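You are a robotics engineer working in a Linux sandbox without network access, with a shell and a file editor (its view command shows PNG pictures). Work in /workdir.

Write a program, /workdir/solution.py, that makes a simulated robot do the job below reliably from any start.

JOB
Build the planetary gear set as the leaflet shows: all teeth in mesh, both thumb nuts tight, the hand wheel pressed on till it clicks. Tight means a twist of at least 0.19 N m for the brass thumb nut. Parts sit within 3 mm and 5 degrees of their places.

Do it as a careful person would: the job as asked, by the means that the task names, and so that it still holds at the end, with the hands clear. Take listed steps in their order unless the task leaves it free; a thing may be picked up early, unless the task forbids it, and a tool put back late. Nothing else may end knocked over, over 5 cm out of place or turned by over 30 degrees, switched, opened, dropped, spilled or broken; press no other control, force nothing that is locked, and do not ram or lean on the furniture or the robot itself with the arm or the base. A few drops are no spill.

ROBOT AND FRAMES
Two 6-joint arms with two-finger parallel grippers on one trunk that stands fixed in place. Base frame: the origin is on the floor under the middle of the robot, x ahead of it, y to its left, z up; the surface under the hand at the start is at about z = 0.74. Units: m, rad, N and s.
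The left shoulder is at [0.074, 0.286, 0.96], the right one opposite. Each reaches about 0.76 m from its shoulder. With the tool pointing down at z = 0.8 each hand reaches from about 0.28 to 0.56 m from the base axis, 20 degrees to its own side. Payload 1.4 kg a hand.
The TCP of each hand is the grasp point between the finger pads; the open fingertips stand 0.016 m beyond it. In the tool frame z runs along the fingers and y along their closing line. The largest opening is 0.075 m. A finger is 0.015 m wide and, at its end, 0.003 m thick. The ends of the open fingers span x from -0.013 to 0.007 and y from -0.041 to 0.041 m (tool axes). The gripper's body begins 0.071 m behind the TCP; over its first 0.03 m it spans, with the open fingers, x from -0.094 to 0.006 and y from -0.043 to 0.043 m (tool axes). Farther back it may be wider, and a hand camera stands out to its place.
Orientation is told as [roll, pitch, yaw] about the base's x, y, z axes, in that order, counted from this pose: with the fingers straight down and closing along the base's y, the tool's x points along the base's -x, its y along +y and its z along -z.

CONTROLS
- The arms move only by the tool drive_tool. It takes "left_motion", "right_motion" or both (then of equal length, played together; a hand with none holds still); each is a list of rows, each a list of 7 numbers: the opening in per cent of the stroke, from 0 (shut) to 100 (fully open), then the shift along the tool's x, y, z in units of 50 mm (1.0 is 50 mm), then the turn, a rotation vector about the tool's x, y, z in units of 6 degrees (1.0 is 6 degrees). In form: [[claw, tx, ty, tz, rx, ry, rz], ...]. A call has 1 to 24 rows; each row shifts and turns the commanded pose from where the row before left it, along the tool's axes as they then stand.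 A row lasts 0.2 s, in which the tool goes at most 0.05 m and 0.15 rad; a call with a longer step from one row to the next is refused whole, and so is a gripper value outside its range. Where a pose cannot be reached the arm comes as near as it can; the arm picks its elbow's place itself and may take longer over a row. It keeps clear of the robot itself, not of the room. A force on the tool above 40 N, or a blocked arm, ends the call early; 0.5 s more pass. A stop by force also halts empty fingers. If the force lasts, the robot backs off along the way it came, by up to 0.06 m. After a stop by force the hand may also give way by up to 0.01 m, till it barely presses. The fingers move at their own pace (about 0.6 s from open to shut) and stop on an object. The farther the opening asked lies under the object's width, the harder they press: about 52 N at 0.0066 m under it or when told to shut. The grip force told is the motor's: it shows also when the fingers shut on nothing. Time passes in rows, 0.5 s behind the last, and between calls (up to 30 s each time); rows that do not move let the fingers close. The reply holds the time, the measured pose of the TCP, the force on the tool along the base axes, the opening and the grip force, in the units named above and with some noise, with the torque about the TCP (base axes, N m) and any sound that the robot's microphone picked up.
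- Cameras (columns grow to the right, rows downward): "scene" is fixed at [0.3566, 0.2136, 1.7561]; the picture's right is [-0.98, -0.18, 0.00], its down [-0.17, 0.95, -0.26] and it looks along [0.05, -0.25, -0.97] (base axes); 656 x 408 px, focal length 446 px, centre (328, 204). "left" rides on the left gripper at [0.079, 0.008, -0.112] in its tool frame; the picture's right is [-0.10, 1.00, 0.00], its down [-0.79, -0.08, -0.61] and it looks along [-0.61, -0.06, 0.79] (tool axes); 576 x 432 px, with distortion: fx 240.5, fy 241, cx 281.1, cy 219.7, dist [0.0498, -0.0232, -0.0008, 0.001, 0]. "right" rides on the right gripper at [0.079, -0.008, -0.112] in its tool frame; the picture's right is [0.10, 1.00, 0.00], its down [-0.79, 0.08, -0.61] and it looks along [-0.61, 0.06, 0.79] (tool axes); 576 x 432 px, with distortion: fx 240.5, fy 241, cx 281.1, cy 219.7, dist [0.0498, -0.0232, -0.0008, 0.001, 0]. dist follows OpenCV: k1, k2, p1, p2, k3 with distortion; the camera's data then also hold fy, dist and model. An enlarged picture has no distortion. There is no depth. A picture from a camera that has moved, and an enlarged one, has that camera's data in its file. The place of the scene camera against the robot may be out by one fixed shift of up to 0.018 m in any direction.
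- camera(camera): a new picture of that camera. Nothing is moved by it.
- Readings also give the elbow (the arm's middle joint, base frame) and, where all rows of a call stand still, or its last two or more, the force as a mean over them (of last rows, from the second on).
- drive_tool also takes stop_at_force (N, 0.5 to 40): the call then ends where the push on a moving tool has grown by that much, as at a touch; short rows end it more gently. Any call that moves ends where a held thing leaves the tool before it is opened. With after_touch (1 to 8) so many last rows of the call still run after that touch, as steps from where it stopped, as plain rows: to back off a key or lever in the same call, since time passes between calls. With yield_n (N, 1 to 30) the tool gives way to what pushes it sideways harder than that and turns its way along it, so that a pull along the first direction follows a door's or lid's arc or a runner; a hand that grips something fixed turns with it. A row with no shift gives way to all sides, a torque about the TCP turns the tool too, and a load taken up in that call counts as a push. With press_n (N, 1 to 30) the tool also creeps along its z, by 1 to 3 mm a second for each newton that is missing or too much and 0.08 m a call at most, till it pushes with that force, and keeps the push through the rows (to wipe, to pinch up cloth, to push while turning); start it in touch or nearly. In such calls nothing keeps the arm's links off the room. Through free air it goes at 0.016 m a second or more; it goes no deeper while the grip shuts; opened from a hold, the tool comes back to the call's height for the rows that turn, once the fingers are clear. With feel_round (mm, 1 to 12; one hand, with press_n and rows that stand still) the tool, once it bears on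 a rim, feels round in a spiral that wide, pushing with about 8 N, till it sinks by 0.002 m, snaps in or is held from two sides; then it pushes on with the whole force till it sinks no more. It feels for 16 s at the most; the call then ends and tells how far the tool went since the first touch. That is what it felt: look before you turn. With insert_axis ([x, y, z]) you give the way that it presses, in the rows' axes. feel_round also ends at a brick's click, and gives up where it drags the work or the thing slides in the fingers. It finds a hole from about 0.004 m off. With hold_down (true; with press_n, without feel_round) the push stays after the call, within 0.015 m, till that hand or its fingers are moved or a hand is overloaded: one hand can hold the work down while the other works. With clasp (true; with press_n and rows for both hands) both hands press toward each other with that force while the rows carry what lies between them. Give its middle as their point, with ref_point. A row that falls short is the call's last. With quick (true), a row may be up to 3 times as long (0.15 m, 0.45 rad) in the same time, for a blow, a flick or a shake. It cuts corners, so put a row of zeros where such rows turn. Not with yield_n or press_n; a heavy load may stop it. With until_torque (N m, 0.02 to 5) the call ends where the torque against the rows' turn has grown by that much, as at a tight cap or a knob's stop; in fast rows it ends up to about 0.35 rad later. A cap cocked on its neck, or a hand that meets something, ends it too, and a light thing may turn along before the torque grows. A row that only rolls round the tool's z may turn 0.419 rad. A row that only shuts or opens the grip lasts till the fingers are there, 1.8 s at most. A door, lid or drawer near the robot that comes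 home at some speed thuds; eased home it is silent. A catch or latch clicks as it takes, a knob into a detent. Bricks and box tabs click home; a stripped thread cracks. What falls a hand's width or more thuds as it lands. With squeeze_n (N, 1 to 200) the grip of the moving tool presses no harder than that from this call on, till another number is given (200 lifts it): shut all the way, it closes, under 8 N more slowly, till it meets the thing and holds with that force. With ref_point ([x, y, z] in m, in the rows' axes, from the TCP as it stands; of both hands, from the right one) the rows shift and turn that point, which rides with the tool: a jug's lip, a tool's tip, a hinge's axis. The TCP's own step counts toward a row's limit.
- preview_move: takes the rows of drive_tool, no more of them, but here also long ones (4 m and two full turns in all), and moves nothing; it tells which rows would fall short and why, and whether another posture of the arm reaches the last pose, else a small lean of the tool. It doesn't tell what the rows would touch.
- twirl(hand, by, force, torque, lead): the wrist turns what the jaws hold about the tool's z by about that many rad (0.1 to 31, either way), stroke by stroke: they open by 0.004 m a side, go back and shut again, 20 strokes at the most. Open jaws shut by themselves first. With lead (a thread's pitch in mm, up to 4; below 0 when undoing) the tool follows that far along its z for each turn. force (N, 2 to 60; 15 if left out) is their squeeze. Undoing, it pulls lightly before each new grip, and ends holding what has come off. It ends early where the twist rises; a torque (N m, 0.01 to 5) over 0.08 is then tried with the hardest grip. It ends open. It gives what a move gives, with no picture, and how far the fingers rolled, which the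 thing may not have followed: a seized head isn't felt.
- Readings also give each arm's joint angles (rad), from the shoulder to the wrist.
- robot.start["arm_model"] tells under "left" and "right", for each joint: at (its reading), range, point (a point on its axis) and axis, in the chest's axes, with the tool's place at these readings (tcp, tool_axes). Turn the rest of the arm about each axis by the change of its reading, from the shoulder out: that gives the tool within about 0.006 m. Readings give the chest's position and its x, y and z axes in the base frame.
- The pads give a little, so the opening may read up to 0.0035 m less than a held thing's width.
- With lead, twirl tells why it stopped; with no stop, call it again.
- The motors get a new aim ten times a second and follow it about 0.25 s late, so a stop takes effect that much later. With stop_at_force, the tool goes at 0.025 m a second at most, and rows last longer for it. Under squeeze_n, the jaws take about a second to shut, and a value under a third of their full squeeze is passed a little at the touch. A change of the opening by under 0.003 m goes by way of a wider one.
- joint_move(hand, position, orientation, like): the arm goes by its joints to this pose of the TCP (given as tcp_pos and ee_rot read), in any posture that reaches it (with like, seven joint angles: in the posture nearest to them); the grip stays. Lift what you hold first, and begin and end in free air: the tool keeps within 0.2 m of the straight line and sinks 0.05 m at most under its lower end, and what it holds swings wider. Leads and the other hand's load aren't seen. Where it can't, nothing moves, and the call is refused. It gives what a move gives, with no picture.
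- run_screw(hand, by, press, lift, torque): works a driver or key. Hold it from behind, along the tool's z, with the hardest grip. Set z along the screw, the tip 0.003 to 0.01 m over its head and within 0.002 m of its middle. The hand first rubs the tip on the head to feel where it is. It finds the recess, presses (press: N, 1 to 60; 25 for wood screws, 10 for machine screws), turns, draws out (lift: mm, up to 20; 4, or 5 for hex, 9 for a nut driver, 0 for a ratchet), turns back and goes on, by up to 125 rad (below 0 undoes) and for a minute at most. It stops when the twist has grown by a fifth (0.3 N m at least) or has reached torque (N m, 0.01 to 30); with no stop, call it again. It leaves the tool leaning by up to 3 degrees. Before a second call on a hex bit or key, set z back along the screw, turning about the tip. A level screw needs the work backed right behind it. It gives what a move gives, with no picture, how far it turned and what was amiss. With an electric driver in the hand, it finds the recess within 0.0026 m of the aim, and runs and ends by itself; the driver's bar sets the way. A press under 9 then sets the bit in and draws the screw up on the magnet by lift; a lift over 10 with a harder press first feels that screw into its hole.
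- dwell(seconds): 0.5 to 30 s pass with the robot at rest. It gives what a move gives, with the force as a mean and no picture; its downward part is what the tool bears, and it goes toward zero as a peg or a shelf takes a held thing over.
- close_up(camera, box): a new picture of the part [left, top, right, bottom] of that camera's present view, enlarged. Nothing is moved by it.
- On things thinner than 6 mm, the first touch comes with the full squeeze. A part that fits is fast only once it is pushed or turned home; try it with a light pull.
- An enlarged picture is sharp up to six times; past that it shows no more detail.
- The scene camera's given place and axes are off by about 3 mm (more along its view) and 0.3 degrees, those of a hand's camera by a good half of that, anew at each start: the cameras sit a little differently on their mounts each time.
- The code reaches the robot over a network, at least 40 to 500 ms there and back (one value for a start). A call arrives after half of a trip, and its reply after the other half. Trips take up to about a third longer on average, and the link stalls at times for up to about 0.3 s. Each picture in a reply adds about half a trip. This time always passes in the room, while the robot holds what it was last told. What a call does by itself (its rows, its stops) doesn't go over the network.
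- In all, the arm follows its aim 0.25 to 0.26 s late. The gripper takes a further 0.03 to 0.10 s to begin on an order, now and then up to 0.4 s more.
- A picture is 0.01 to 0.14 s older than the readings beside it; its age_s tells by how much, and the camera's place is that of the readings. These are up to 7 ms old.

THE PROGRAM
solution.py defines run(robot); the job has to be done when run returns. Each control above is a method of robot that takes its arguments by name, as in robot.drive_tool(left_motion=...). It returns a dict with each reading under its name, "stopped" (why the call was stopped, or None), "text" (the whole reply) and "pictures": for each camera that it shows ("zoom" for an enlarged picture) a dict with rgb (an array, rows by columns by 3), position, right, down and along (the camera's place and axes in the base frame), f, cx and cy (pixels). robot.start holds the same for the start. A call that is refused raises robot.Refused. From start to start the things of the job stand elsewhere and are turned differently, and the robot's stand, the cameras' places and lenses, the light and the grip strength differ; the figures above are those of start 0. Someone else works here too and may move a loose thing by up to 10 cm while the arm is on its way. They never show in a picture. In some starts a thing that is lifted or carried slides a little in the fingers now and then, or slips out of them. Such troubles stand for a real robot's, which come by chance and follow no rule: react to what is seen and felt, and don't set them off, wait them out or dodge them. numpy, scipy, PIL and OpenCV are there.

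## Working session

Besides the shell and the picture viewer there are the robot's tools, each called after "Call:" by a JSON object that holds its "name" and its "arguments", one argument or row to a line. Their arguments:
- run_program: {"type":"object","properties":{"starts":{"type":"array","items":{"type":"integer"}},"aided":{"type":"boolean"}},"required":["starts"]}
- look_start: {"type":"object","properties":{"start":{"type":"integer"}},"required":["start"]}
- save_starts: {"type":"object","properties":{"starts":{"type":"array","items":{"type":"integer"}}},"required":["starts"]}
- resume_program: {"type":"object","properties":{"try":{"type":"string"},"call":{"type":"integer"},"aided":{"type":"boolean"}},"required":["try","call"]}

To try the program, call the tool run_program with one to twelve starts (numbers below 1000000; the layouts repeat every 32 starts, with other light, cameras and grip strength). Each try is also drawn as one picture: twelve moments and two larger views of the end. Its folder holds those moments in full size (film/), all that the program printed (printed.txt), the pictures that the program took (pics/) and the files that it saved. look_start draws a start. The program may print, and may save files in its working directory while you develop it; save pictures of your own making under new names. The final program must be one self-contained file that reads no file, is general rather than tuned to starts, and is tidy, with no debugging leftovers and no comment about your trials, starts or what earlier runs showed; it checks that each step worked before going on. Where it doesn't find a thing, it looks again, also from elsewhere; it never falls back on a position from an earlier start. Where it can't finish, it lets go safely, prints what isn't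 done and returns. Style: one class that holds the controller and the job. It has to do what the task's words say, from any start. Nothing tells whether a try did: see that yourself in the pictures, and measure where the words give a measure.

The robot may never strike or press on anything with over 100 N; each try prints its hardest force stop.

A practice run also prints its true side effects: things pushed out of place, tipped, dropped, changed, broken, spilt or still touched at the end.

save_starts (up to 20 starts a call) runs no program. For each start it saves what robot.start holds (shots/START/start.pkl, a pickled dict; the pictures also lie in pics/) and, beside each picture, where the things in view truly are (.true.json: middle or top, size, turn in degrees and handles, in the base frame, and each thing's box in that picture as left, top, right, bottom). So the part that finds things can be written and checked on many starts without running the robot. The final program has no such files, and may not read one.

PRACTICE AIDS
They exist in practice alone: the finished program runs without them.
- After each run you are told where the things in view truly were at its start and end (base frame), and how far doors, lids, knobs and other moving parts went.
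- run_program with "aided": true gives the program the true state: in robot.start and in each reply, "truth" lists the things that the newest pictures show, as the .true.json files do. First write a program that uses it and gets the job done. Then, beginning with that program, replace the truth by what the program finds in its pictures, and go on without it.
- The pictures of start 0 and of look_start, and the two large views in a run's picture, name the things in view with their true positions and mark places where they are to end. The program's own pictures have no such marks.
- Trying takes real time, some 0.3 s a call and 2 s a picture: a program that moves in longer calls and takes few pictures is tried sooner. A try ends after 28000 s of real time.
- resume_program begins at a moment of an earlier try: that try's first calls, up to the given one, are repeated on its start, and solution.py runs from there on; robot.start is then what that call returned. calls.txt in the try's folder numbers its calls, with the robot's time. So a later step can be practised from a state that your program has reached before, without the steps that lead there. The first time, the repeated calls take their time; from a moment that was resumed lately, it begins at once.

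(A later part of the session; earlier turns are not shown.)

```bash
cd /workdir; cat src/a_base.py
```

```text
"""Builds the planetary gear set.

The scene camera takes stock of the parts. Each arm is calibrated by looking at the plate, and the
plate is drawn to where the arms reach it well. Every part is then measured by the hand's camera
before it is gripped, measured again in the fingers over the plate, lowered gently and checked.
"""
import functools
import itertools
import math
from types import SimpleNamespace as Record

import cv2
import numpy as np
from scipy.optimize import least_squares

MM = 1e-3
DEG = math.pi / 180
UP = np.array([0.0, 0.0, 1.0])
TABLE = 0.74
TRANSIT = TABLE + 0.076  # hands and what they carry pass above this height
PITCH = 1 * MM  # of the posts' thread
TIGHT = 0.3  # N m as read: the 0.19 that is asked, the wrist's friction and a margin


# ---------------------------------------------------------------- poses

def rot(x=0.0, y=0.0, z=0.0):
    """The matrix of a rotation vector."""
    return cv2.Rodrigues(np.array([x, y, z], float))[0]


def rotvec(R):
    v = np.array([R[2, 1] - R[1, 2], R[0, 2] - R[2, 0], R[1, 0] - R[0, 1]]) / 2
    sine = np.linalg.norm(v)
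    return v if sine < 1e-9 else v * math.atan2(sine, (np.trace(R[:3, :3]) - 1) / 2) / sine


def pose(p=(0, 0, 0), R=None):
    T = np.eye(4)
    T[:3, 3] = p
    if R is not None:
        T[:3, :3] = R
    return T


def twist(x):
    return pose(x[:3], rot(*x[3:]))


def spin(angle, p=(0, 0, 0)):
    return pose(p, rot(z=angle))


def inv(T):
    return pose(-T[:3, :3].T @ T[:3, 3], T[:3, :3].T)


def apply(T, P):
    return np.asarray(P, float) @ T[:3, :3].T + T[:3, 3]


def raised(T, dz):
    return pose(dz * UP) @ T


def heading(T):
    return math.atan2(T[1, 0], T[0, 0])


def lean(T):
    return math.acos(np.clip(T[2, 2], -1, 1))


def level(T, z=None):
    """The pose set upright, at its own height or at the given one."""
    return spin(heading(T), [*T[:2, 3], T[2, 3] if z is None else z])


def wrap(angle, period=2 * math.pi):
    return (angle + period / 2) % period - period / 2


def gap(A, B):
    """The horizontal distance of two poses."""
    return float(np.linalg.norm(A[:2, 3] - B[:2, 3]))


def turn_between(A, B):
    return float(np.linalg.norm(rotvec(A[:3, :3].T @ B[:3, :3])))


def camera_pose(picture):
    u, _, vt = np.linalg.svd(np.array([picture[k] for k in ("right", "down", "along")]).T)
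    return pose(picture["position"], u @ vt)


# ---------------------------------------------------------------- arms

SHOULDER, UPPER_ARM, FOREARM, WRIST_LINK = 0.02, 0.264, 0.2523, 0.074
WRIST = np.array([-0.044, 0, -0.1663])  # in the tool frame
DOWN = np.diag([-1.0, 1, -1])
JOINT_LOW = np.array([-2.0, -1.0, 0.33, -1.15, -1.3, -1.92])
JOINT_HIGH = np.array([2.0, 1.95, 2.65, 1.7, 1.3, 1.92])
JOINT_STOPS = np.array([[-2.5, -1.5, 0.12, -1.28, -1.5, -2.04], [2.5, 2.04, 2.8, 1.76, 1.5, 2.04]])
STIFFNESS = np.array([80, 80, 80, 10, 10, 10])  # of the joints, N m/rad
# Expected sizes of an arm's errors: its base, joint zeros, sag by reach and the camera's mount.
ARM_ERRORS = np.r_[[12 * MM] * 2, 3 * MM, [0.1 * DEG] * 2, DEG, [2 * DEG] * 6, [0.02] * 3,
                   [1.5 * MM] * 3, [0.2 * DEG] * 3]


def tool_pose(p, yaw=0.0, pitch=0.0, roll=0.0):
    return pose(p, rot(z=yaw) @ rot(y=pitch) @ rot(x=roll) @ DOWN)


def forward(base, q):
    """The tool's pose for the joint angles: swing, shoulder, elbow, wrist, side tilt and roll."""
    swing, shoulder, elbow, wrist, side, roll = q
    pitch = shoulder + elbow + wrist - math.pi
    r = SHOULDER + UPPER_ARM * math.sin(shoulder) + FOREARM * math.sin(shoulder + elbow)
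    z = UPPER_ARM * math.cos(shoulder) + FOREARM * math.cos(shoulder + elbow)
    centre = rot(z=swing) @ [r - WRIST_LINK * math.sin(pitch), 0, z - WRIST_LINK * math.cos(pitch)]
    R = rot(z=swing) @ rot(y=pitch) @ rot(x=side) @ rot(z=roll) @ DOWN
    return pose(base + centre - R @ WRIST, R)


def inverse(base, T):
    """The joint angles for a pose of the tool; out of reach, those of the stretched arm."""
    x, y, z = apply(T, WRIST) - base
    swing = math.atan2(y, x)
    M = rot(z=-swing) @ T[:3, :3] @ DOWN
    pitch = math.atan2(M[0, 2], M[2, 2])
    r, z = math.hypot(x, y) - SHOULDER + WRIST_LINK * math.sin(pitch), z + WRIST_LINK * math.cos(pitch)
    cosine = (r * r + z * z - UPPER_ARM ** 2 - FOREARM ** 2) / (2 * UPPER_ARM * FOREARM)
    elbow = math.acos(max(-1, min(1, cosine)))
    shoulder = math.atan2(r, z) - math.atan2(FOREARM * math.sin(elbow), UPPER_ARM + FOREARM * math.cos(elbow))
    return np.array([swing, shoulder, elbow, pitch + math.pi - shoulder - elbow,
                     -math.asin(max(-1, min(1, M[1, 2]))), math.atan2(M[1, 0], M[1, 1])])


def joint_errors(errors, q):
    """How far the joints truly stand from their readings."""
    hand = 0.13 * math.sin(q[1] + q[2] + q[3])
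    fore = hand + FOREARM * math.sin(q[1] + q[2])
    return errors[6:12] + np.r_[0, errors[12:15] * [fore + UPPER_ARM * math.sin(q[1]), fore, hand], 0, 0]


def true_pose(base, errors, q):
    return twist(errors[:6]) @ forward(base, q + joint_errors(errors, q))


def joints_for(arm, T):
    """The readings at which the arm's tool truly stands at T."""
    q = true = inverse(arm.base, inv(twist(arm.errors[:6])) @ T)
    for _ in range(2):
        q = true - joint_errors(arm.errors, q)
    return q


def command_for(arm, T, push):
    """The command under which the tool stands at T and bears down with a force, and not sideways."""
    q = joints_for(arm, T)
    if push:
        levers = np.array([forward(arm.base, q - e)[2, 3] - forward(arm.base, q)[2, 3] for e in np.eye(6) * 1e-4]) / 1e-4
        q = q + push * levers / STIFFNESS
    return forward(arm.base, np.clip(q, *JOINT_STOPS))


def reaches(arm, T):
    q = joints_for(arm, T)
    return bool((q > JOINT_LOW).all() and (q < JOINT_HIGH).all())


def radius(arm, T):
    return float(np.linalg.norm(T[:2, 3] - arm.base[:2]))


def to_cylinder(arm, T):
    """A tool pose as bearing, radius and height round the shoulder, with yaw, pitch and roll."""
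    bearing = math.atan2(*(T[:2, 3] - arm.base[:2])[::-1])
    M = rot(z=-bearing) @ T[:3, :3] @ DOWN
    return np.array([bearing, radius(arm, T), T[2, 3], heading(M), -math.asin(M[2, 0]), math.atan2(M[2, 1], M[2, 2])])


def from_cylinder(arm, c):
    return tool_pose([*(arm.base[:2] + polar(c[1], c[0])[0]), c[2]], c[0] + c[3], c[4], c[5])


# Sections of a finger in the tool frame: z, from x, to x, thickness (mm).
FINGER = np.array([(16, -5, 7, 3), (-12, -29, 7, 8), (-35, -54, 7, 17), (-52, -90, 7, 25), (-100, -94, 7, 25)])
FINGER_TIP = np.array([7 * MM, 0, 16 * MM])
STROKE = 0.075


@functools.lru_cache
def finger_points(width):
    """Points on both fingers at this opening, in the tool frame."""
    points = []
    for z in np.r_[16:-36:-3, -40:-101:-12]:
        x0, x1, thick = (np.interp(-z, -FINGER[:, 0], FINGER[:, k]) for k in (1, 2, 3))
        points += itertools.product(np.linspace(x0, x1, int((x1 - x0) / 5) + 2),
                                    np.linspace(0, thick, int(thick / 5) + 2) + width / MM / 2, [z])
    points = np.array(points) * MM
    return np.vstack([points, points * [1, -1, 1]])


def body_points(mount):
    """Points on the hand's camera, its stalk, the gripper's body and the wrist, in the tool frame."""
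    cube = np.array(list(itertools.product(np.linspace(-1, 1, 5), repeat=3)))
    return np.vstack([apply(mount, cube * 0.016 - [0, 0, 0.01]), np.linspace(mount[:3, 3], WRIST, 24),
                      cube * [0.05, 0.043, 0.015] - [0.044, 0, 0.086], WRIST + cube * 0.05])


# ---------------------------------------------------------------- shapes (given in mm)

def polar(r, a):
    return np.c_[r * np.cos(a), r * np.sin(a)]


def toothed(n, flank):
    """The outline of n teeth, each flank given as (radius, half width) from root to tip."""
    steps = np.arange(0, len(flank) - 0.9, 0.5)
    r, w = (np.interp(steps, range(len(flank)), column) for column in zip(*flank))
    a = np.arcsin(w / r)
    r, a = np.r_[r, r[::-1], r[0]], np.r_[-a, a[::-1], math.pi / n]
    return polar(np.tile(r, n), (a + 2 * math.pi / n * np.arange(n)[:, None]).ravel())


def fluted(n, outer, depth):
    a = np.arange(8 * n) * math.pi / 4 / n
    return polar(outer - depth * (1 - np.cos(n * a)) / 2, a)


def rounded(discs, n=240):
    """The convex outline round discs (x, y, radius), in n even steps."""
    a = np.arange(360) * DEG
    reach = [x * np.cos(a) + y * np.sin(a) + r for x, y, r in discs]
    x, y, r = np.array(discs, float)[np.argmax(reach, 0)].T
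    P = np.c_[x, y] + polar(r, a)
    P = np.vstack([P, P[:1]])
    s = np.r_[0, np.cumsum(np.linalg.norm(np.diff(P, axis=0), axis=1))]
    return np.array([np.interp(np.arange(n) * s[-1] / n, s, column) for column in P.T]).T


def prism(outline, z0, z1, edges, at=(0, 0), hole=None, weight=1.0):
    """An upright solid; outline and hole are radii or polygons round its axis.

    edges names what pictures show of it: top rim, bottom rim, sides, the hole's rim and lower rim.
    """
    def loop(o):
        if np.isscalar(o):
            o = polar(o, np.linspace(0, 2 * math.pi, int(np.clip(6 * o, 24, 160)), endpoint=False))
        radii = np.interp(np.linspace(-math.pi, math.pi, 1441), np.arctan2(o[:, 1], o[:, 0]),
                          np.linalg.norm(o, axis=1), period=2 * math.pi)
        return o * MM, radii * MM

    s = Record(z0=z0 * MM, z1=z1 * MM, at=np.array(at) * MM, edges=edges, weight=weight,
               round=np.isscalar(outline), hole=None)
    s.outline, s.outer = loop(outline)
    s.radius = s.outer.max()
    if hole is not None:
        s.hole, s.inner = loop(hole)
    return s


def loops(s, z):
    """The outline of a solid, and that of its hole, at a height."""
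    return [np.c_[o + s.at, np.full(len(o), z)] for o in (s.outline, s.hole) if o is not None]


def corners(solids, T):
    return apply(T, np.vstack([loops(s, z)[0][::4] for s in solids for z in (s.z0, s.z1)]))


def inside(s, P, grow=0.0):
    """Which points lie in the solid, grown by a margin."""
    x, y = P[..., 0] - s.at[0], P[..., 1] - s.at[1]
    r, k = np.hypot(x, y), np.rint((np.arctan2(y, x) / math.pi + 1) * 720).astype(int)
    hit = (r < s.outer[k] + grow) & (P[..., 2] > s.z0 - grow) & (P[..., 2] < s.z1 + grow)
    return hit if s.hole is None else hit & (r > s.inner[k] - grow)


def blocked(solids, P, eye, grow=-0.12 * MM):
    """Which of the lines from the points P to the eye pass through the solids."""
    D = eye - P
    dz = np.where(np.abs(D[:, 2]) < 1e-7, 1e-7, D[:, 2])
    a = (D[:, :2] ** 2).sum(1) + 1e-12
    result = np.zeros(len(P), bool)
    for s in solids:
        Q = P[:, :2] - s.at
        b = (Q * D[:, :2]).sum(1)
        half = np.sqrt(np.maximum(b * b - a * ((Q * Q).sum(1) - (s.radius + grow) ** 2), 0))
        low, high = (s.z0 - grow - P[:, 2]) / dz, (s.z1 + grow - P[:, 2]) / dz
        t0 = np.maximum(np.maximum(np.minimum(low, high), (-b - half) / a), 0)
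        t1 = np.minimum(np.minimum(np.maximum(low, high), (-b + half) / a), 1)
        i = np.flatnonzero((t1 > t0) & ~result)
        t = t0[i, None] + (t1 - t0)[i, None] * np.linspace(0.002, 0.998, 16)
        result[i] = inside(s, P[i, None] + t[..., None] * D[i, None], grow).any(1)
    return result


def contour(solids, eye):
    """Points, tangents and weights along the edges that the solids may show to the eye."""
    out = []
    for s in solids:
        for key, loop, z in (("t", s.outline, s.z1), ("b", s.outline, s.z0),
                             ("h", s.hole, s.z1), ("l", s.hole, s.z0)):
            if key in s.edges:
                t = np.roll(loop, -1, 0) - np.roll(loop, 1, 0)
                t /= np.linalg.norm(t, axis=1)[:, None]
                out.append(np.c_[loop + s.at, np.full(len(t), z), t, np.tile([0, s.weight], (len(t), 1))])
        if "s" in s.edges:
            d = eye[:2] - s.at
            side = math.acos(min(1, s.radius / np.linalg.norm(d)))
            z = np.linspace(s.z0, s.z1, round((s.z1 - s.z0) / MM) + 2)[1:-1]
            for xy in s.at + polar(s.radius, math.atan2(d[1], d[0]) + np.array([side, -side])):
                out.append(np.c_[np.tile(xy, (len(z), 1)), z, np.tile([0, 0, 1, s.weight], (len(z), 1))])
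    out = np.vstack(out)
    return out[:, :3], out[:, 3:6], out[:, 6]


# ---------------------------------------------------------------- the kit

def kind(name, solids, colour, period, handles, seats=(), entry=0, outline=None, proud=0):
    """A kind of part; lengths in mm, angles in degrees.

    period: the turn after which it looks the same (0 for a round part)
    handles: (x, y, heading, height of the finger tips, width) for each way to grip it
    seats: (x, y, z) of its places on the plate; entry: how far above them it meets other parts
    outline: the solid whose outline is sought from above
    proud: how far above its place it rests till it is screwed or pressed home
    """
    return Record(name=name, solids=solids, colour=colour, period=period * DEG, entry=entry * MM, proud=proud * MM,
                  handles=[(spin(a * DEG, [x * MM, y * MM, z * MM]), w * MM) for x, y, a, z, w in handles],
                  seats=[pose(np.array(s) * MM) for s in seats], outline=outline or solids[0],
                  height=max(s.z1 for s in solids), radius=solids[0].radius)


PINS = [(x, y) for x in (-25.46, 25.46) for y in (-25.46, 25.46)]
POSTS = [(-86, 0), (86, 0)]
TEETH = [prism(toothed(12, [(14.4, 2.4), (17, 2.27), (18.7, 1.72), (20.4, 0.7)]), 1.5, 10, "b"),
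         prism(toothed(12, [(14.4, 1.2), (17, 1.06), (18.7, 0.85), (20.3, 0.4)]), 0, 12.5, "t")]
SLAB = rounded([(x, y, 14) for x in (-89.8, 89.8) for y in (-61.7, 61.7)])

PLATE = kind("plate", [prism(SLAB, 0, 11.1, "t", weight=2), prism(SLAB, 0, 1, "b", weight=0.4),
                       prism(3.9, 12, 21.9, "tbs")]
             + [prism(3.9, 12, 32.9, "tbs", at) for at in PINS]
             + [prism(2.9, 12, 60, "bs", at, weight=0.5) for at in POSTS],
             "solid", 180, [(x, y, a, z, 7.8) for a in range(0, 360, 20)
                           for x, y, z in [(0, 0, 14)] + [(*at, 20) for at in PINS]])
SUN = kind("sun gear", TEETH + [prism(7.45, 12, 38.7, "tbs"), prism(4.4, 38.7, 47.6, "tbs")], "yellow", 30,
           [(0, 0, a, 22, 15) for a in (0, 15)], [(0, 0, 12)], 10, prism(17.5, 0, 20, ""))
PLANET = kind("planet gear", TEETH + [prism(8.95, 12, 24, "tbsh", hole=4.17)], "green", 30,
              [(0, 0, a, 15, 18) for a in (0, 15)], [(*at, 12) for at in PINS], 21, prism(17.5, 0, 16, ""))
RING = kind("ring gear", [prism(65, 0, 21.5, "tbsh", hole=57.3),
                          prism(60, 0.3, 10, "l", hole=toothed(36, [(51.7, 4.0), (54, 3.0), (57.2, 1.4)]), weight=0.5),
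                          prism(60, 0, 11.9, "h", hole=toothed(36, [(51.6, 4.06), (54, 3.5), (57.2, 3.1)]), weight=0.5)],
            "warm", 10, [(0, y, 0, 14.5, 7.7) for y in (-61.2, 61.2)], [(0, 0, 12)], 13,
            prism(65, 0, 22, "", hole=54))
SLEEVE = kind("spacer sleeve", [prism(7.85, 0, 27.7, "tbs"), prism(3.3, 27.1, 27.65, "")], "dark", 0,
              [(0, 0, 0, 15, 16)], [(*at, 12) for at in POSTS], 49)
BRIDGE = kind("bridge", [prism(rounded([(86, 0, 10.6), (-86, 0, 10.6), (0, 0, 16.6)]), 0, 8.1, "tbh", hole=7.9)],
              "blue", 180, [(x, 0, 0, 1.5, 33.6 - abs(x) / 8) for x in (0, -25, 25)], [(0, 0, 40)], 21)
HOOK = kind("bridge", BRIDGE.solids, "blue", 180, [(0, 0, a, 3, 0) for a in range(0, 360, 15)])  # by its hole
NUT = kind("thumb nut", [prism(fluted(18, 12.8, 0.75), 4.9, 14, "tbh", hole=3.75), prism(6, 0, 4.85, "")], "brass", 20,
           [(0, 0, 0, 4, 26)], [(*at, 48) for at in POSTS], 13, prism(12.5, 6, 14, ""), 6)
WHEEL = kind("hand wheel", [prism(fluted(14, 21.1, 1.8), 0, 16, "tb")], "red", 360 / 14,
             [(0, 0, 0, 4, 42)], [(0, 0, 50.3)], 9, prism(20, 0, 16, ""), 5)
LEAFLET_ORDER = [SUN, PLANET, RING, SLEEVE, BRIDGE, NUT, WHEEL]
TILTS = (-30, -20, 0, 10, 20, 30, 40, 45, 50, 55)  # degrees by which the fingers may lean


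def turns(k):
    """The turns that leave a part of this kind as it looks."""
    step = k.period or 15 * DEG
    return [spin(a) for a in np.arange(0, 2 * math.pi - step / 2, step)]


def grasp(handle, tilt):
    """The tool's pose for a handle, leaning about the fingers' closing line."""
    T = tool_pose([0, 0, 0], pitch=-tilt)
    tip = np.array([np.interp(tilt / DEG, [-30, 0, 45, 55], [-8, -7, 0, -3]), 0, 12 * math.sin(max(0, -tilt))]) * MM
    return handle @ pose(tip - apply(T, FINGER_TIP)) @ T
```

```bash
cd /workdir; cat src/b_vision.py
```

```text
# ---------------------------------------------------------------- pictures

MAT_COLOUR = np.log([146, 176, 193]).astype(np.float32)


def pixel(view, P):
    """Where points of the base frame lie in a view."""
    X = apply(inv(view.pose), P)
    return X[..., :2] / np.maximum(X[..., 2:], 1e-3) * view.f + view.centre


def sample(image, uv, border=cv2.BORDER_REPLICATE):
    uv = np.clip(uv, -1e4, 1e4).astype(np.float32)
    return cv2.remap(image, uv[..., 0], uv[..., 1], cv2.INTER_LINEAR, borderMode=border)


def make_view(picture, T, cast):
    """A picture taken from the pose T, freed of its camera's colour cast."""
    rgb = picture["rgb"].astype(np.float32)
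    return Record(pose=T, f=picture["f"], centre=np.array([picture["cx"], picture["cy"]]) - 0.5,
                  size=np.array(rgb.shape[1::-1]), clear=np.ones(rgb.shape[:2], np.float32), masks={},
                  tone=cv2.GaussianBlur(np.sqrt(rgb + 8) * 14, (0, 0), 0.7),
                  log=np.log(cv2.GaussianBlur(rgb, (0, 0), 0.7) + 6) - cast)


def colour_cast(view):
    """How the mat, which is the commonest light blue on the table, differs from its usual colour."""
    x, y = np.meshgrid(np.arange(0.32, 0.64, 0.003), np.arange(-0.3, 0.45, 0.003))
    uv = pixel(view, np.dstack([x, y, np.full_like(x, TABLE)]))
    colours = sample(view.log, uv)[sample(view.clear, uv, cv2.BORDER_CONSTANT) > 0.5]
    r, g, b = colours.T
    colours = colours[(b - r > 0.03) & (b - r < 0.65) & (b - g < 0.3) & (b - g > -0.05)]
    if len(colours) < 200:
        raise RuntimeError("the mat is not in view")
    return np.median(colours[colours[:, 1] >= np.median(colours[:, 1])], axis=0) - MAT_COLOUR


def colour_mask(view, colour):
    """From -1 to 1: how surely each pixel has this colour; 0 where the fingers hide it."""
    if colour not in view.masks:
        r, g, b = cv2.split(view.log)
        light = g - MAT_COLOUR[1]
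        warm = np.minimum(np.maximum(r, g - 0.15) - b - 0.22, 0.25 - (g - r))
        terms = {"green": lambda: (g - r - 0.35, 2 * (g - b - 0.04)),
                 "blue": lambda: (b - r - 0.62, 2 * (b - g - 0.26)),
                 "warm": lambda: (warm,),
                 "yellow": lambda: (warm, 0.68 - (r - g)),
                 "brass": lambda: (np.maximum(warm, np.minimum(0.15 - (b - r), 2 * (light - 0.1))), 0.68 - (r - g)),
                 "red": lambda: (warm, r - g - 0.55),
                 "dark": lambda: (2 * (0.3 - np.abs(b - r)), 0.25 - (g - r), -0.85 - light),
                 "solid": lambda: (-0.15 * colour_mask(view, "mat"),),
                 "mat": lambda: (2 * (b - r - 0.165), 2 * (g - r - 0.07), 0.66 - (b - r), b - g + 0.06, light + 1.5)}
        view.masks[colour] = np.clip(np.minimum.reduce(terms[colour]()) / 0.15, -1, 1) * view.clear
    return view.masks[colour]


def silhouette(view, solids, T, shrink):
    """The solids' shadow in a view that is shrunk by a whole factor."""
    image = np.zeros(view.size[::-1] // shrink, np.uint8)
    for s in solids:
        ends = pixel(view, apply(T, [[*s.at, s.z0], [*s.at, s.z1]]))
        for z in np.linspace(s.z0, s.z1, 2 + min(30, int(np.linalg.norm(ends[1] - ends[0]) / shrink / 1.5))):
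            uv = [np.clip(pixel(view, apply(T, o)), -1e4, 1e4) for o in loops(s, z)]
            cv2.fillPoly(image, [np.int32(((o + 0.5) / shrink - 0.5) * 16) for o in uv], 1, shift=4)
    return image


def search(view, k, poses, reach, sigma):
    """The pose, moved across the view by up to reach, whose shadow best matches the part's colour.

    Its distance is the likeliest one for a place whose errors are sigma.
    """
    eye, place = view.pose[:3, 3], poses[0][:3, 3]
    scale = view.f / np.linalg.norm(place - eye)
    shrink = max(1, int(0.45 * MM * scale))
    w, h = view.size // shrink
    mask = cv2.resize(colour_mask(view, k.colour)[:h * shrink, :w * shrink], (w, h), interpolation=cv2.INTER_AREA)
    pad, rim = int(reach * scale / shrink) + 1, 2 * int(0.08 * k.radius * scale / shrink) + 3
    mask = cv2.copyMakeBorder(mask, pad, pad, pad, pad, cv2.BORDER_CONSTANT, value=0)
    best = -math.inf, poses[0], np.zeros(2)
    for T in poses:
        shadow = silhouette(view, k.solids, T, shrink)
        wider = cv2.dilate(shadow, np.ones((rim, rim), np.uint8))
        x, y, w, h = cv2.boundingRect(wider)
        if w:
            template = (np.float32(2) * shadow - wider)[y:y + h, x:x + w]
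            scores = cv2.matchTemplate(mask[y:y + h + 2 * pad, x:x + w + 2 * pad], template, cv2.TM_CCORR)
            _, score, _, peak = cv2.minMaxLoc(scores)
            if score > best[0]:
                best = score, T, (np.array(peak) - pad) * shrink
    _, T, shift = best
    ray = view.pose[:3, :3] @ np.r_[(pixel(view, place) + shift - view.centre) / view.f, 1]
    weighted = ray / np.square(sigma[:3])
    return pose(eye + ray * (weighted @ (place - eye)) / (weighted @ ray), T[:3, :3])


def measure(view, solids, T, reach, mask=None, others=()):
    """Finds the solids' edges in a view, within reach of where the pose T puts them.

    With a mask, only the outer outline is sought, as the border of that mask.
    others are the things that may hide the edges.
    """
    eye = apply(inv(T), view.pose[:3, 3])
    P, tangent, weight = contour(solids, eye)
    uv = pixel(view, apply(T, P))
    keep = (uv > 3).all(1) & (uv < view.size - 4).all(1) & (sample(view.clear, uv[None])[0] > 0.99)
    keep &= ~blocked(solids, P, eye)
    for other in others:
        into = inv(other.pose) @ T
        keep &= ~blocked(other.kind.solids, apply(into, P), apply(into, eye), 0.5 * MM)
    normal = np.cross(tangent, eye - P)
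    normal /= np.linalg.norm(normal, axis=1)[:, None] + 1e-12
    if mask is not None:
        left, right = (blocked(solids, eye + 2 * (P + side * 0.4 * MM * normal - eye), eye, 0) for side in (1, -1))
        keep &= left != right
        normal[left] *= -1
    if not keep.any():
        return None
    P, uv, normal, weight = P[keep], uv[keep], normal[keep], weight[keep]
    along = pixel(view, apply(T, P + 1e-4 * tangent[keep])) - uv
    across = along[:, ::-1] * [-1, 1] / (np.linalg.norm(along, axis=1)[:, None] + 1e-12)
    outward = ((pixel(view, apply(T, P + 1e-4 * normal)) - uv) * across).sum(1)
    across *= np.sign(outward)[:, None]
    scale = np.abs(outward) / 1e-4 + 1e-9
    span = max(2.0, reach * np.median(scale))
    s = np.arange(-round(2 * span) - 3, round(2 * span) + 4) / 2
    lines = uv[:, None] + s[:, None] * across[:, None]
    if mask is None:
        profile = sum(sample(view.tone, lines + k * across[:, None, ::-1] * [1, -1]) for k in (-1, 0, 1)) / 3
        slope = (np.linalg.norm(profile[:, 2:] - profile[:, :-2], axis=2) - 1.2) / 6
    else:
        profile = sample(mask, lines)
        slope = (profile[:, :-2] - profile[:, 2:]) * (np.abs(profile[:, :-2] + profile[:, 2:]) < 1.6) * 3
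    s, rows = s[2:-2], np.arange(len(P))
    before, here, after = slope[:, :-2], slope[:, 1:-1], slope[:, 2:]
    peaks = np.sqrt(np.maximum(here, 0)) * (here >= before) * (here > after) * np.exp(-(s / span) ** 2)
    k = peaks.argmax(1)
    a, b, c = before[rows, k], here[rows, k], after[rows, k]
    offset = s[k] + np.clip((a - c) / np.minimum(a - 2 * b + c, -1e-6), -1, 1) / 4
    return Record(P=P, uv=uv, normal=normal, miss=offset / scale, scale=scale, weight=weight,
                  found=np.clip(b, 0, 1) * (peaks[rows, k] > 0))


def fit(view, k, guess, sigma, others=(), start=None, coarse=(3, 2, 1), fine=(0.7, 0.5, 0.4)):
    """The pose of a part that best matches the view and a guess whose errors are sigma (mm, degrees).

    The outline of its colour is matched within the coarse reaches, then all its edges within the
    fine ones (mm). The result tells what share of the edges was found in place, and how many.
    """
    stiffness = np.diag(1 / (np.array(sigma) * np.repeat([MM, DEG], 3)) ** 2)
    T = guess if start is None else start
    for reach, mask in [(r, colour_mask(view, k.colour)) for r in coarse] + [(r, None) for r in fine]:
        m = measure(view, k.solids, T, reach * MM, mask, others)
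        if m is None:
            good, weight = np.zeros(1), np.ones(1)
            continue
        J = np.c_[m.normal, np.cross(m.P, m.normal)]
        noise = np.hypot(0.1 * MM, 0.35 / m.scale)
        back = inv(T) @ guess
        back = np.r_[back[:3, 3], rotvec(back)]
        x = np.zeros(6)
        for _ in range(5):
            error = (m.miss - J @ x) / np.maximum(0.6 * reach * MM, 2 * noise)
            w = m.weight * m.found / (1 + error ** 2) ** 2 / noise ** 2 / 8
            x = np.linalg.solve(J.T @ (J * w[:, None]) + stiffness, J.T @ (w * m.miss) + stiffness @ back)
        T = T @ twist(x)
        good, weight = (np.abs(m.miss - J @ x) < 2.2 * noise) & (m.found > 0.1), m.weight
    return Record(kind=k, pose=T, share=float(good @ weight / weight.sum()), count=int(good.sum()))


def find(view, thing, sigma, reach, others=()):
    """Fits a thing that may lie as far as reach from its pose, and be turned a little."""
    k, start = thing.kind, thing.pose
    angles = np.arange(-4, 4) * min(k.period / 8, 3.75 * DEG) if k.period else [0]
    for span in (reach, 4 * MM):
        start = search(view, k, [pose(start[:3, 3], thing.pose[:3, :3]) @ spin(a) for a in angles], span, sigma)
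    guess = pose(thing.pose[:3, 3], start[:3, :3])
    if k.radius < 0.05:
        return fit(view, k, guess, sigma, others, start)
    return max((fit(view, k, guess, sigma, others, start, (8, 5, 3, 2, 1), wide + (0.7, 0.5, 0.4))
                for wide in ((), (4, 3, 2, 1.2))), key=lambda seen: seen.share)


# ---------------------------------------------------------------- maps of the table

CELL = 1.5 * MM
MAP_ORIGIN = np.array([0.05, -0.66])
MAP_SHAPE = 880, 540
MAP_POINTS = np.dstack(np.meshgrid(*(np.arange(n) for n in MAP_SHAPE[::-1]))) * CELL + MAP_ORIGIN
STAND = np.where((MAP_POINTS[..., 0] < 0.168) & (np.abs(MAP_POINTS[..., 1]) < 0.44), 0.885, 0)  # bears the arms


def cell(P):
    return (np.asarray(P)[..., :2] - MAP_ORIGIN) / CELL


def lookup(image, P):
    column, row = np.moveaxis(np.clip(np.rint(cell(P)).astype(int), 0, np.array(MAP_SHAPE[::-1]) - 1), -1, 0)
    return image[row, column]


def disc(r):
    n = 2 * round(r / CELL) + 1
    return cv2.getStructuringElement(cv2.MORPH_ELLIPSE, (n, n))


def draw(image, polygons, value=1):
    cv2.fillPoly(image, [np.int32(cell(P) * 16) for P in polygons], value, shift=4)
    return image


def footprints(things):
    """The map of what the things cover."""
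    image = np.zeros(MAP_SHAPE, np.uint8)
    for t in things:
        draw(image, [apply(t.pose, loops(t.kind.solids[0], 0)[0])])
    return image


def heights(things):
    """The map of how high the things stand."""
    image = np.full(MAP_SHAPE, TABLE - 0.01, np.float32)
    tops = [[apply(t.pose, o) for o in loops(s, s.z1)] for t in things for s in t.kind.solids]
    for top in sorted(tops, key=lambda top: top[0][:, 2].max()):
        draw(image, top, float(top[0][:, 2].max()))
    return image


def distances(covered):
    """The map of the distance to what is covered."""
    return cv2.distanceTransform(np.uint8(covered == 0), cv2.DIST_L2, 5) * CELL


def overhead(views, colour, z):
    """The map of where the views show a colour, taking it to lie at the height z."""
    total = 0
    for view in views:
        lens = np.array([[view.f, 0, view.centre[0]], [0, view.f, view.centre[1]], [0, 0, 1]])
        plane = np.array([[CELL, 0, MAP_ORIGIN[0]], [0, CELL, MAP_ORIGIN[1]], [0, 0, z], [0, 0, 1]])
        total = total + cv2.warpPerspective(colour_mask(view, colour), lens @ inv(view.pose)[:3] @ plane,
                                            MAP_SHAPE[::-1], flags=cv2.INTER_LINEAR | cv2.WARP_INVERSE_MAP)
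    return np.uint8(total > 0)


def spot(views, k, ground):
    """Where patches of this kind's colour and shape lie amid the ground, with a score for each."""
    mask = overhead(views, k.colour, TABLE + (k.outline.z0 + k.outline.z1) / 2)
    if k.colour == "dark":
        _, labels, boxes, _ = cv2.connectedComponentsWithStats(mask)
        mask *= (boxes[:, 2:4].max(1) * CELL < 0.08)[labels]
    shrink = 1 if k.outline.round else 4
    mask, ground = (cv2.resize(np.float32(m), None, fx=1 / shrink, fy=1 / shrink, interpolation=cv2.INTER_AREA)
                    for m in (mask, ground))
    step = CELL * shrink
    half = int((k.radius + 0.016) / step)
    best, angles = np.zeros_like(mask), np.zeros_like(mask)
    for angle in [0.0] if k.outline.round else np.arange(0, math.pi, 3 * DEG):
        outline = [np.int32((apply(spin(angle), o)[:, :2] / step + half) * 16) for o in loops(k.outline, 0)]
        shape = cv2.fillPoly(np.zeros((2 * half + 1,) * 2, np.float32), outline, 1, shift=4)
        rim = cv2.dilate(shape, disc(0.012 / shrink)) - cv2.dilate(shape, disc(0.003 / shrink))
        score = cv2.filter2D(mask, -1, shape / shape.sum() - rim / rim.sum())
        score *= np.clip(cv2.filter2D(ground, -1, rim / rim.sum()) / 0.45, 0, 1)
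        angles[score > best] = angle
        best = np.maximum(best, score)
    found = []
    while len(found) < 8 and best.max() > 0.45:
        _, score, _, peak = cv2.minMaxLoc(best)
        near = cv2.circle(np.zeros(best.shape, np.uint8), peak, int(1.7 * k.radius / step), 1, -1) > 0
        middle = np.argwhere(near & (best > score - 0.03)).mean(0)[::-1]
        place = MAP_ORIGIN + ((middle + 0.5) * shrink - 0.5) * CELL
        found.append(Record(kind=k, score=score, pose=spin(angles[peak[::-1]], [*place, TABLE])))
        best[near] = 0
    return found
```

```bash
cd /workdir; sed -n 1,420p src/c_job.py
```

```text
# ---------------------------------------------------------------- the job

class GearSetBuilder:
    """Drives both arms and builds the gear set. A step that fails raises RuntimeError and is tried anew."""

    def __init__(self, robot):
        self.robot = robot
        self.state = dict(robot.start)
        self.arms = [self.new_arm("left", 1), self.new_arm("right", -1)]
        self.scene = Record(picture=robot.start["pictures"]["scene"], lift=0.0, cast=None)
        self.plate = None
        self.loose = []  # parts that lie about
        self.fitted = []  # parts on the plate, with their poses on it
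        self.doubted = []  # finds that did not stand a closer look
        self.room = None  # map of the distance to the edge of the usable table
        self.walls = np.zeros(MAP_SHAPE, np.uint8)  # map of what stands tall
        self.troubles = self.clicks = 0

    def new_arm(self, name, side):
        picture, reading = self.robot.start["pictures"][name], self.reading(name)
        mount = inv(reading) @ camera_pose(picture)
        return Record(name=name, side=side, base=np.array([0.06, 0.3 * side, 0.96]), command=reading,
                      opening=self.state[name + "_gripper_width"], errors=np.zeros(len(ARM_ERRORS)),
                      picture=picture, mount=mount, body=body_points(mount), cast=None, load=None, parked=False)

    # ------------------------------------------------------------ moving

    def call(self, tool, **arguments):
        reply = getattr(self.robot, tool)(**arguments)
        self.state.update(reply)
        heard = reply["text"].partition("heard:")[2]
        self.clicks += "snap" in heard or "click" in heard
        return reply

    def reading(self, name):
        roll, pitch, yaw = self.state[name + "_ee_rot"]
        return tool_pose(self.state[name + "_tcp_pos"], yaw, pitch, roll)

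    def width(self, arm):
        return self.state[arm.name + "_gripper_width"]

    def where(self, arm, reading=None):
        """Where the tool truly is."""
        reading = self.reading(arm.name) if reading is None else reading
        return true_pose(arm.base, arm.errors, inverse(arm.base, reading))

    def lead(self, arm):
        """How far the command lies ahead of the soft arm."""
        return arm.command[:3, 3] - self.reading(arm.name)[:3, 3]

    def drive(self, arm, path, lead=(0, 0, 0), pace=0.04, rest=0, push=0, **options):
        """Takes the tool through true poses, commanded ahead by lead or bearing down with push."""
        rows = []
        for T in path:
            goal = pose(lead) @ command_for(arm, T, push)
            R = arm.command[:3, :3]
            shift, turn = goal[:3, 3] - arm.command[:3, 3], rotvec(R.T @ goal[:3, :3])
            n = max(1, math.ceil(max(np.linalg.norm(shift) / pace, np.linalg.norm(turn) / 0.145)))
            rows += [np.r_[(R @ rot(*turn * i / n)).T @ shift / 0.05, turn / (6 * DEG)] / n for i in range(n)]
            arm.command = goal
        claw = float(np.clip(100 * arm.opening / STROKE, 0, 100))
        rows = [[claw, *map(float, row)] for row in rows + [np.zeros(6)] * rest]
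        arm.parked = False
        for i in range(0, len(rows), 24):
            reply = self.call("drive_tool", **{arm.name + "_motion": rows[i:i + 24]}, **options)
            if reply["stopped"]:
                break
        if reply["stopped"] or "out of reach" in reply["text"]:
            arm.command = self.reading(arm.name)
        return reply

    def set_jaws(self, arm, opening):
        arm.opening = opening
        self.drive(arm, [], rest=2)

    def lowest(self, arm, T):
        """The height of the lowest point of the hand and its load."""
        points = [finger_points(STROKE), arm.body] + ([corners(arm.load.kind.solids, arm.load.pose)] if arm.load else [])
        return apply(T, np.vstack(points))[:, 2].min()

    def aloft(self, arm, T, height=TRANSIT):
        """The pose raised clear of all parts and the stand, and drawn in as the reach and the leaflet need."""
        T = raised(T, max(0, height - self.lowest(arm, T)))
        hand = np.vstack([arm.body, finger_points(STROKE)])
        while radius(arm, T) > 0.4 and (joints_for(arm, T)[2] < 0.3 or lookup(self.walls, apply(T, hand)).any()):
            T = from_cylinder(arm, to_cylinder(arm, T) - [0, 0.004, 0, 0, 0, 0])
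        P = apply(T, hand)
        return raised(T, max(0, (lookup(STAND, P - [0.008, 0, 0]) + 0.012 - P[:, 2]).max()))

    def travel(self, arm, T, rest=2):
        """Goes up, round the shoulder and down to T, with the other arm out of the way."""
        if not any(other.parked for other in self.arms if other is not arm):
            self.park(*[other for other in self.arms if other is not arm])
        self.swing(arm, T, rest)

    def swing(self, arm, T, rest):
        start = self.where(arm, arm.command)
        a, b = to_cylinder(arm, start), to_cylinder(arm, T)
        length = math.hypot((b - a)[0] * max(a[1], b[1]), *(b - a)[1:3])
        n = 1 + int(max(length / 0.036, turn_between(start, T) / 0.13, abs(b - a)[3] / 0.13))
        path = [self.aloft(arm, from_cylinder(arm, a + (b - a) * t)) for t in np.linspace(0, 1, n + 1)]
        reply = self.drive(arm, path + [T], rest=rest)
        if reply["stopped"] or np.linalg.norm(self.where(arm)[:3, 3] - T[:3, 3]) > 0.025:
            raise RuntimeError(f"the {arm.name} arm fell short ({reply['stopped']})")

    def park(self, *arms):
        for arm in arms:
            if not arm.parked:
                self.swing(arm, from_cylinder(arm, [arm.side * 75 * DEG, 0.3, 0.95, 0, 0, 0]), 0)
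                arm.parked = True

    def settle(self, arm, T, tries=3):
        """Brings the tool exactly to T through free air, making up for the joints' friction."""
        for _ in range(tries):
            here = self.where(arm)
            low = here[2, 3] - T[2, 3]
            if gap(here, T) < 0.6 * MM and abs(low) < 1.2 * MM and turn_between(here, T) < 0.8 * DEG:
                return
            self.drive(arm, [raised(T, low) if -1.2 * MM < low < 0 else T], self.lead(arm), pace=0.008)

    def relax(self, arm):
        """Takes back the command to where the tool is, so that it will not spring when it lets go."""
        self.drive(arm, [self.where(arm)], pace=0.01)

    # ------------------------------------------------------------ looking

    def close_up(self, name, picture, T, points, margin):
        """An enlarged picture of the points, from a camera that stands at T."""
        X = apply(inv(T), points)
        depth = np.maximum(X[:, 2:], 0.03)
        u = X[:, :2] / depth
        u = u * (1 + picture.get("dist", [0])[0] * np.minimum((u * u).sum(1, keepdims=True), 0.6))
        size = np.array(picture["rgb"].shape[1::-1])
        low, high = (np.clip((u + side * margin / depth) * picture["f"] + [picture["cx"], picture["cy"]], 0, size)
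                     for side in (-1, 1))
        low, high = low.min(0), high.max(0)
        extent = size * np.clip(((high - low) / size).max(), 1 / 6, 1)
        corner = np.clip((low + high - extent) / 2, 0, size - extent)
        box = [int(v) for v in (*corner, *(corner + extent))]
        return self.call("close_up", camera=name, box=box)["pictures"]["zoom"]

    def scene_view(self, points, margin=0.0):
        scene = self.scene
        T = raised(camera_pose(scene.picture), scene.lift)
        picture = self.close_up("scene", scene.picture, T, points, margin)
        return make_view(picture, raised(camera_pose(picture), scene.lift), 0 if scene.cast is None else scene.cast)

    def hand_view(self, arm, points, margin):
        """A calibrated view of the points from the arm's camera."""
        mount = arm.mount @ twist(arm.errors[15:])
        picture = self.close_up(arm.name, arm.picture, self.where(arm) @ mount, points, margin)
        reading = camera_pose(picture) @ inv(arm.mount)
        tool = self.where(arm, reading)
        view = make_view(picture, tool @ mount, 0 if arm.cast is None else arm.cast)
        view.q, view.tool = inverse(arm.base, reading), tool
        for side in (1, -1):
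            sections = [[(x, side * (self.width(arm) / MM / 2 + y), z) for x in (x0 - 2, x1 + 1.5) for y in (-1.2, thick + 2)]
                        for z, x0, x1, thick in FINGER + [1.5, 0, 0, 0]]
            for pair in zip(sections, sections[1:]):
                uv = np.clip(pixel(view, apply(tool, np.vstack(pair) * MM)), -2e4, 2e4)
                cv2.fillConvexPoly(view.clear, cv2.convexHull(np.int32(uv)), 0)
        return view

    def on_plate(self, plate=None):
        """The fitted parts in the base frame."""
        plate = self.plate if plate is None else plate
        return [Record(kind=p.kind, pose=plate.pose @ p.pose) for p in self.fitted]

    def things(self, without=None):
        return [t for t in [self.plate, *self.loose, *self.on_plate()]
                if not (without and t.kind is without.kind and gap(t.pose, without.pose) < 0.012)]

    def held(self, arm):
        return [Record(kind=arm.load.kind, pose=self.where(arm) @ arm.load.pose)] if arm.load else []

    def see_plate(self, arm, reach=0.02):
        """Measures the plate with the hand's camera, and returns it as seen from this posture."""
        view = self.hand_view(arm, corners(PLATE.solids, self.plate.pose), reach / 2)
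        others = self.things(self.plate) + self.held(arm)
        seen = find(view, self.plate, (8, 8, 2, 0.3, 0.3, 4), reach, others)
        if seen.share < 0.4 or seen.count < 60:
            raise RuntimeError("the plate is not where it was")
        self.plate.pose = level(seen.pose, TABLE)
        return seen

    def see_part(self, arm, part, reach):
        """Measures a part that stands upright, and notes its pose as seen from this posture."""
        k = part.kind
        view = self.hand_view(arm, corners(k.solids, part.pose), reach)
        seen = find(view, part, (15, 15, 1, 0.4, 0.4, 5), reach, self.things(part))
        if seen.share < 0.5 or seen.count < 40:
            raise RuntimeError(f"the {k.name} is not where it was")
        part.pose = level(seen.pose)

    def see_load(self, arm):
        """Measures how the part sits in the fingers."""
        k = arm.load.kind
        if abs(self.width(arm) - arm.load.width) > 3 * MM:
            arm.load = None
            raise RuntimeError(f"the {k.name} has slipped out of the fingers")
        expected, = self.held(arm)
        view = self.hand_view(arm, corners(k.solids, expected.pose), 0.008)
        seen = find(view, expected, (2, 2, 0.5, 1.5, 1.5, 4), 0.008)
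        if seen.share < 0.45 or seen.count < 30:
            raise RuntimeError(f"the {k.name} cannot be made out in the fingers")
        arm.load.pose = inv(view.tool) @ seen.pose

    # ------------------------------------------------------------ taking stock

    def missing(self, k):
        loads = [arm.load for arm in self.arms if arm.load]
        return len(k.seats) - sum(p.kind is k for p in self.fitted + self.loose + loads)

    def survey(self):
        """Finds the plate, the loose parts and the free table with the scene camera."""
        self.park(*self.arms)
        if self.scene.cast is None:
            self.scene.cast = colour_cast(self.scene_view([[0.3, -0.3, TABLE], [0.65, 0.45, TABLE]], 0.2))
        views = [self.scene_view([[x, y + dy, TABLE] for x in (0.17, 0.78) for dy in (0, 0.39)])
                 for y in (-0.55, -0.19, 0.17)]
        mat = cv2.morphologyEx(overhead(views, "mat", TABLE), cv2.MORPH_OPEN, disc(0.003))
        self.note_plate(spot(views, PLATE, mat))
        self.loose = []
        self.note_parts(views, mat)
        _, labels, boxes, _ = cv2.connectedComponentsWithStats(mat)
        patches = np.isin(labels, 1 + np.flatnonzero(boxes[1:, 4] > 0.2 * boxes[1:, 4].max()))
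        table = cv2.fillConvexPoly(np.zeros_like(mat), cv2.convexHull(cv2.findNonZero(np.uint8(patches))), 1)
        free = table & (cv2.morphologyEx(mat, cv2.MORPH_CLOSE, disc(0.006)) | (distances(footprints(self.things())) < 0.035))
        self.room = distances(free == 0)
        self.walls = cv2.morphologyEx(table - free, cv2.MORPH_OPEN, disc(0.02)) * (MAP_POINTS[..., 0] > 0.5)

    def note_plate(self, finds):
        if not finds:
            raise RuntimeError("the plate is not in view")
        T = finds[0].pose
        if self.plate is None:
            self.plate = Record(kind=PLATE, pose=T)
        turn = wrap(heading(T) - heading(self.plate.pose), math.pi)
        if gap(T, self.plate.pose) > 0.014 or abs(turn) > 6 * DEG:
            self.plate.pose = spin(heading(self.plate.pose) + turn, T[:3, 3])

    def note_parts(self, views, mat):
        """Adds the likeliest finds to the loose parts, as many of each kind as are missing."""
        plate = footprints([self.plate])
        finds = [f for k in LEAFLET_ORDER if self.missing(k) > 0 for f in spot(views, k, mat | plate)]
        for f in finds:
            f.score -= 0.25 * lookup(plate, f.pose[:3, 3]) + 0.3 * sum(
                d.kind is f.kind and gap(d.pose, f.pose) < 0.012 for d in self.doubted)
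        for f in sorted(finds, key=lambda f: -f.score):
            P = f.pose[:3, 3] + 5 * MM * UP
            taken = any(inside(t.kind.outline, apply(inv(level(t.pose, TABLE)), P), 0.008)
                        or blocked(t.kind.solids, apply(inv(t.pose), [P]), apply(inv(t.pose), views[0].pose[:3, 3]), 0.003)
                        for t in self.things(self.plate))
            if self.missing(f.kind) > 0 and not taken and min(radius(arm, f.pose) for arm in self.arms) < 0.75:
                self.loose.append(f)

    def look_from_above(self):
        """Seeks missing parts with the hands' cameras."""
        for arm, bearing in itertools.product(self.arms, (-35 * DEG, 10 * DEG)):
            if any(self.missing(k) > 0 for k in LEAFLET_ORDER):
                self.set_jaws(arm, STROKE)
                self.travel(arm, from_cylinder(arm, [bearing * arm.side, 0.32, 0.97, 0, 0.1, 0]))
                views = [self.hand_view(arm, [self.where(arm)[:3, 3]], 1.0)]
                self.note_parts(views, overhead(views, "mat", TABLE))

    def measure_plate(self):
        """The plate's exact pose in the scene camera's view."""
        view = self.scene_view(corners(PLATE.solids, self.plate.pose), 0.03)
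        seen = find(view, self.plate, (15, 15, 12, 0.3, 0.3, 4), 0.025, self.loose)
        if seen.share < 0.35:
            raise RuntimeError("the plate cannot be made out")
        return seen.pose

    # ------------------------------------------------------------ calibrating

    def calibrate(self):
        """Ties the scene camera and both arms to the plate, which must lie still meanwhile."""
        self.survey()
        before = self.measure_plate()
        self.scene.lift += TABLE - before[2, 3]
        self.plate.pose = level(before, TABLE)
        for arm in self.arms:
            self.calibrate_arm(arm)
        self.park(*self.arms)
        after = self.measure_plate()
        if gap(before, after) > 2 * MM or turn_between(before, after) > DEG:
            raise RuntimeError("the plate was moved")

    def plate_in_camera(self, arm, errors, q):
        return inv(true_pose(arm.base, errors, q) @ arm.mount @ twist(errors[15:])) @ self.plate.pose

    @staticmethod
    def mismatch(A, B):
        D = inv(A) @ B
        return np.r_[D[:3, 3] / (0.6 * MM), rotvec(D) / (0.15 * DEG)]

    def lookouts(self, arm, count):
        """Postures that see the plate and together tell most about the arm's errors."""
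        random = np.random.default_rng(0)
        outline = corners(PLATE.solids[:1], self.plate.pose)
        hand = np.vstack([finger_points(STROKE), arm.body])
        options = []
        for _ in range(6000):
            c = random.uniform([-1.1, 0.28, 0.83, -1.8, -0.8, -0.35], [0.4, 0.58, 0.98, 1.8, 0.25, 0.35])
            T = from_cylinder(arm, c * [arm.side, 1, 1, 1, 1, 1])
            X = apply(inv(T @ arm.mount), outline)
            u, P = X[:, :2] / np.maximum(X[:, 2:], 0.01), apply(T, hand)
            if (np.abs(u).max(0) < [0.95, 0.8]).all() and u[:, 1].mean() < -0.05 and X[:, 2].mean() < 0.42 \
                    and (P.min(0) > [0.2, -1, TRANSIT + 0.012]).all() and reaches(arm, T) \
                    and not lookup(self.walls, P + [0.03, 0, 0]).any():
                q = joints_for(arm, T)
                usual = self.plate_in_camera(arm, arm.errors, q)
                J = np.array([self.mismatch(usual, self.plate_in_camera(arm, arm.errors + e, q))
                              for e in np.diag(ARM_ERRORS) / 100]) * 100
                options.append(Record(q=q, gain=J @ J.T, offset=np.linalg.norm(u.mean(0) - [0, -0.35])))
                if len(options) == 150:
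                    break
        if len(options) < count:
            raise RuntimeError(f"the {arm.name} camera cannot get a view of the plate")
        chosen = [min(options, key=lambda o: o.offset + abs(o.q[5]) / 4)]
        while len(chosen) < count:
            known = np.eye(len(ARM_ERRORS)) + sum(o.gain for o in chosen)
            fresh = [o for o in options if not any(o is c for c in chosen)]
            chosen.append(max(fresh, key=lambda o: np.linalg.slogdet(known + o.gain)[1]))
        return [o.q for o in chosen[:1] + sorted(chosen[1:], key=lambda o: o.q[5])]

    def calibrate_arm(self, arm):
        sights = []

        def residuals(errors):
            return np.concatenate([errors / ARM_ERRORS] + [
                self.mismatch(seen, self.plate_in_camera(arm, errors, q)) for q, seen in sights])

        arm.opening = STROKE
        for q in self.lookouts(arm, 12):
            T = true_pose(arm.base, arm.errors, q)
            self.travel(arm, T, rest=3)
            if arm.cast is None:
                picture = self.call("camera", camera=arm.name)["pictures"][arm.name]
                arm.mount = inv(self.reading(arm.name)) @ camera_pose(picture)
                arm.cast = colour_cast(self.hand_view(arm, [T[:3, 3]], 1.0))
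            reach = 0.07 if len(sights) < 4 else 0.03
            view = self.hand_view(arm, corners(PLATE.solids, self.plate.pose), reach * 0.6)
            seen = find(view, self.plate, (25, 25, 25, 3, 3, 4), reach)
            seen = fit(view, PLATE, seen.pose, (9, 9, 9, 3, 3, 3), coarse=())
            if seen.share > 0.55:
                sights.append((view.q, inv(view.pose) @ seen.pose))
                arm.errors = least_squares(residuals, arm.errors, x_scale=ARM_ERRORS, loss="soft_l1", f_scale=2).x
        if len(sights) < 7 or np.median(np.abs(residuals(arm.errors))) > 1.5:
            arm.errors = np.zeros(len(ARM_ERRORS))
            raise RuntimeError(f"the {arm.name} arm could not be calibrated")

    # ------------------------------------------------------------ planning

    def obstacles(self, things):
        """Height maps of the things, the stand and the leaflet, widened by a narrow and by an ample margin."""
        image = np.float32(np.maximum.reduce([heights(things), STAND, self.walls * (TABLE + 0.3)]))
        return cv2.dilate(image, disc(0.003)), cv2.dilate(image, disc(0.0075))

    def effort(self, arm, T, top, widths, obstacles):
        """How awkward it is to come down from the height top to the tool pose T; infinite if impossible."""
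        if radius(arm, T) > 0.72 or not reaches(arm, T) or not reaches(arm, raised(T, top - T[2, 3])):
            return math.inf
        P = apply(T, np.vstack([arm.body - [0, 0, -0.003]] + [finger_points(w) for w in widths]))
        narrow, ample = (bool((lookup(image, P) > P[:, 2] - MM).any()) for image in obstacles)
        if narrow or P[:len(arm.body), 2].min() < TABLE + 0.008:
            return math.inf
        q = joints_for(arm, T)
        return 3 * ample + 5 * max(0, 0.8 - q[2]) + 0.3 * abs(q[5]) + 4 * max(0, abs(q[5]) - 1.5)

    def holds(self, k, places, obstacles, max_tilt=55, keys=None, turned=True):
        """For each way to grip a part, the easiest of these places or their turned likenesses."""
        if keys is None:
            keys = itertools.product(range(2), range(len(k.handles)), [t for t in TILTS if abs(t) <= max_tilt])
        places = [P @ turn for P in places for turn in (turns(k) if turned else [np.eye(4)])]
        found = {}
        for key in keys:
            arm, (handle, width), tilt = self.arms[key[0]], k.handles[key[1]], key[2]
            G = grasp(handle, tilt * DEG)
            widths = (0,) if k is HOOK else (width + 0.012,) if k is PLATE else (width, width + 0.012)
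            top = TRANSIT + G[2, 3] if turned else TRANSIT
            for P in places:
                cost = self.effort(arm, P @ G, top, widths, obstacles) + max(tilt / 10, -tilt / 5) + 40 * abs(handle[0, 3])
                if cost < found.get(key, (math.inf,))[0]:
                    found[key] = cost, P
        return found

    def pair(self, k, sources, targets):
        """The easiest grip that serves both at a source and at a target, or None."""
        keys = [key for key in sources if key in targets]
        if not keys:
            return None
        key = min(keys, key=lambda key: sources[key][0] + targets[key][0])
        handle, width = k.handles[key[1]]
        return Record(key=key, arm=self.arms[key[0]], grasp=grasp(handle, key[2] * DEG), width=width, source=sources[key][1],
                      target=targets[key][1], cost=sources[key][0] + targets[key][0])

    def sources(self, part, keys=None):
        return self.holds(part.kind, [part.pose], self.obstacles(self.things(part)), keys=keys)

    def open_seats(self, k):
        """The free places of a kind on the plate, turned so that the teeth will mesh."""
        sun = [heading(p.pose) for p in self.fitted if p.kind is SUN]
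        phases = sun + [15 * DEG - heading(p.pose) for p in self.fitted if p.kind is PLANET]
        phase = np.angle(np.exp(12j * np.array(phases)).sum()) / 12
        angle = 15 * DEG - phase if k is PLANET else 5 * DEG - phase / 3 if k is RING else 0
        return [seat @ spin(angle) for seat in k.seats
                if not any(p.kind is k and gap(p.pose, seat) < 0.01 for p in self.fitted)]

    def seat_holds(self, k, without=None):
        obstacles = self.obstacles(self.things(without))
        return self.holds(k, [self.plate.pose @ seat for seat in self.open_seats(k)], obstacles, 30)

    def free_spot(self, part, sources, keep_out=(), onward=None):
        """Holds at a free place that the part can be carried to, and from there to the onward holds."""
        k = part.kind
        others = self.things(part)
        obstacles = self.obstacles(others)
        space = np.minimum(distances(footprints(others + list(keep_out))), self.room + 0.005)
        outline = corners(k.solids[:1], np.eye(4))
```

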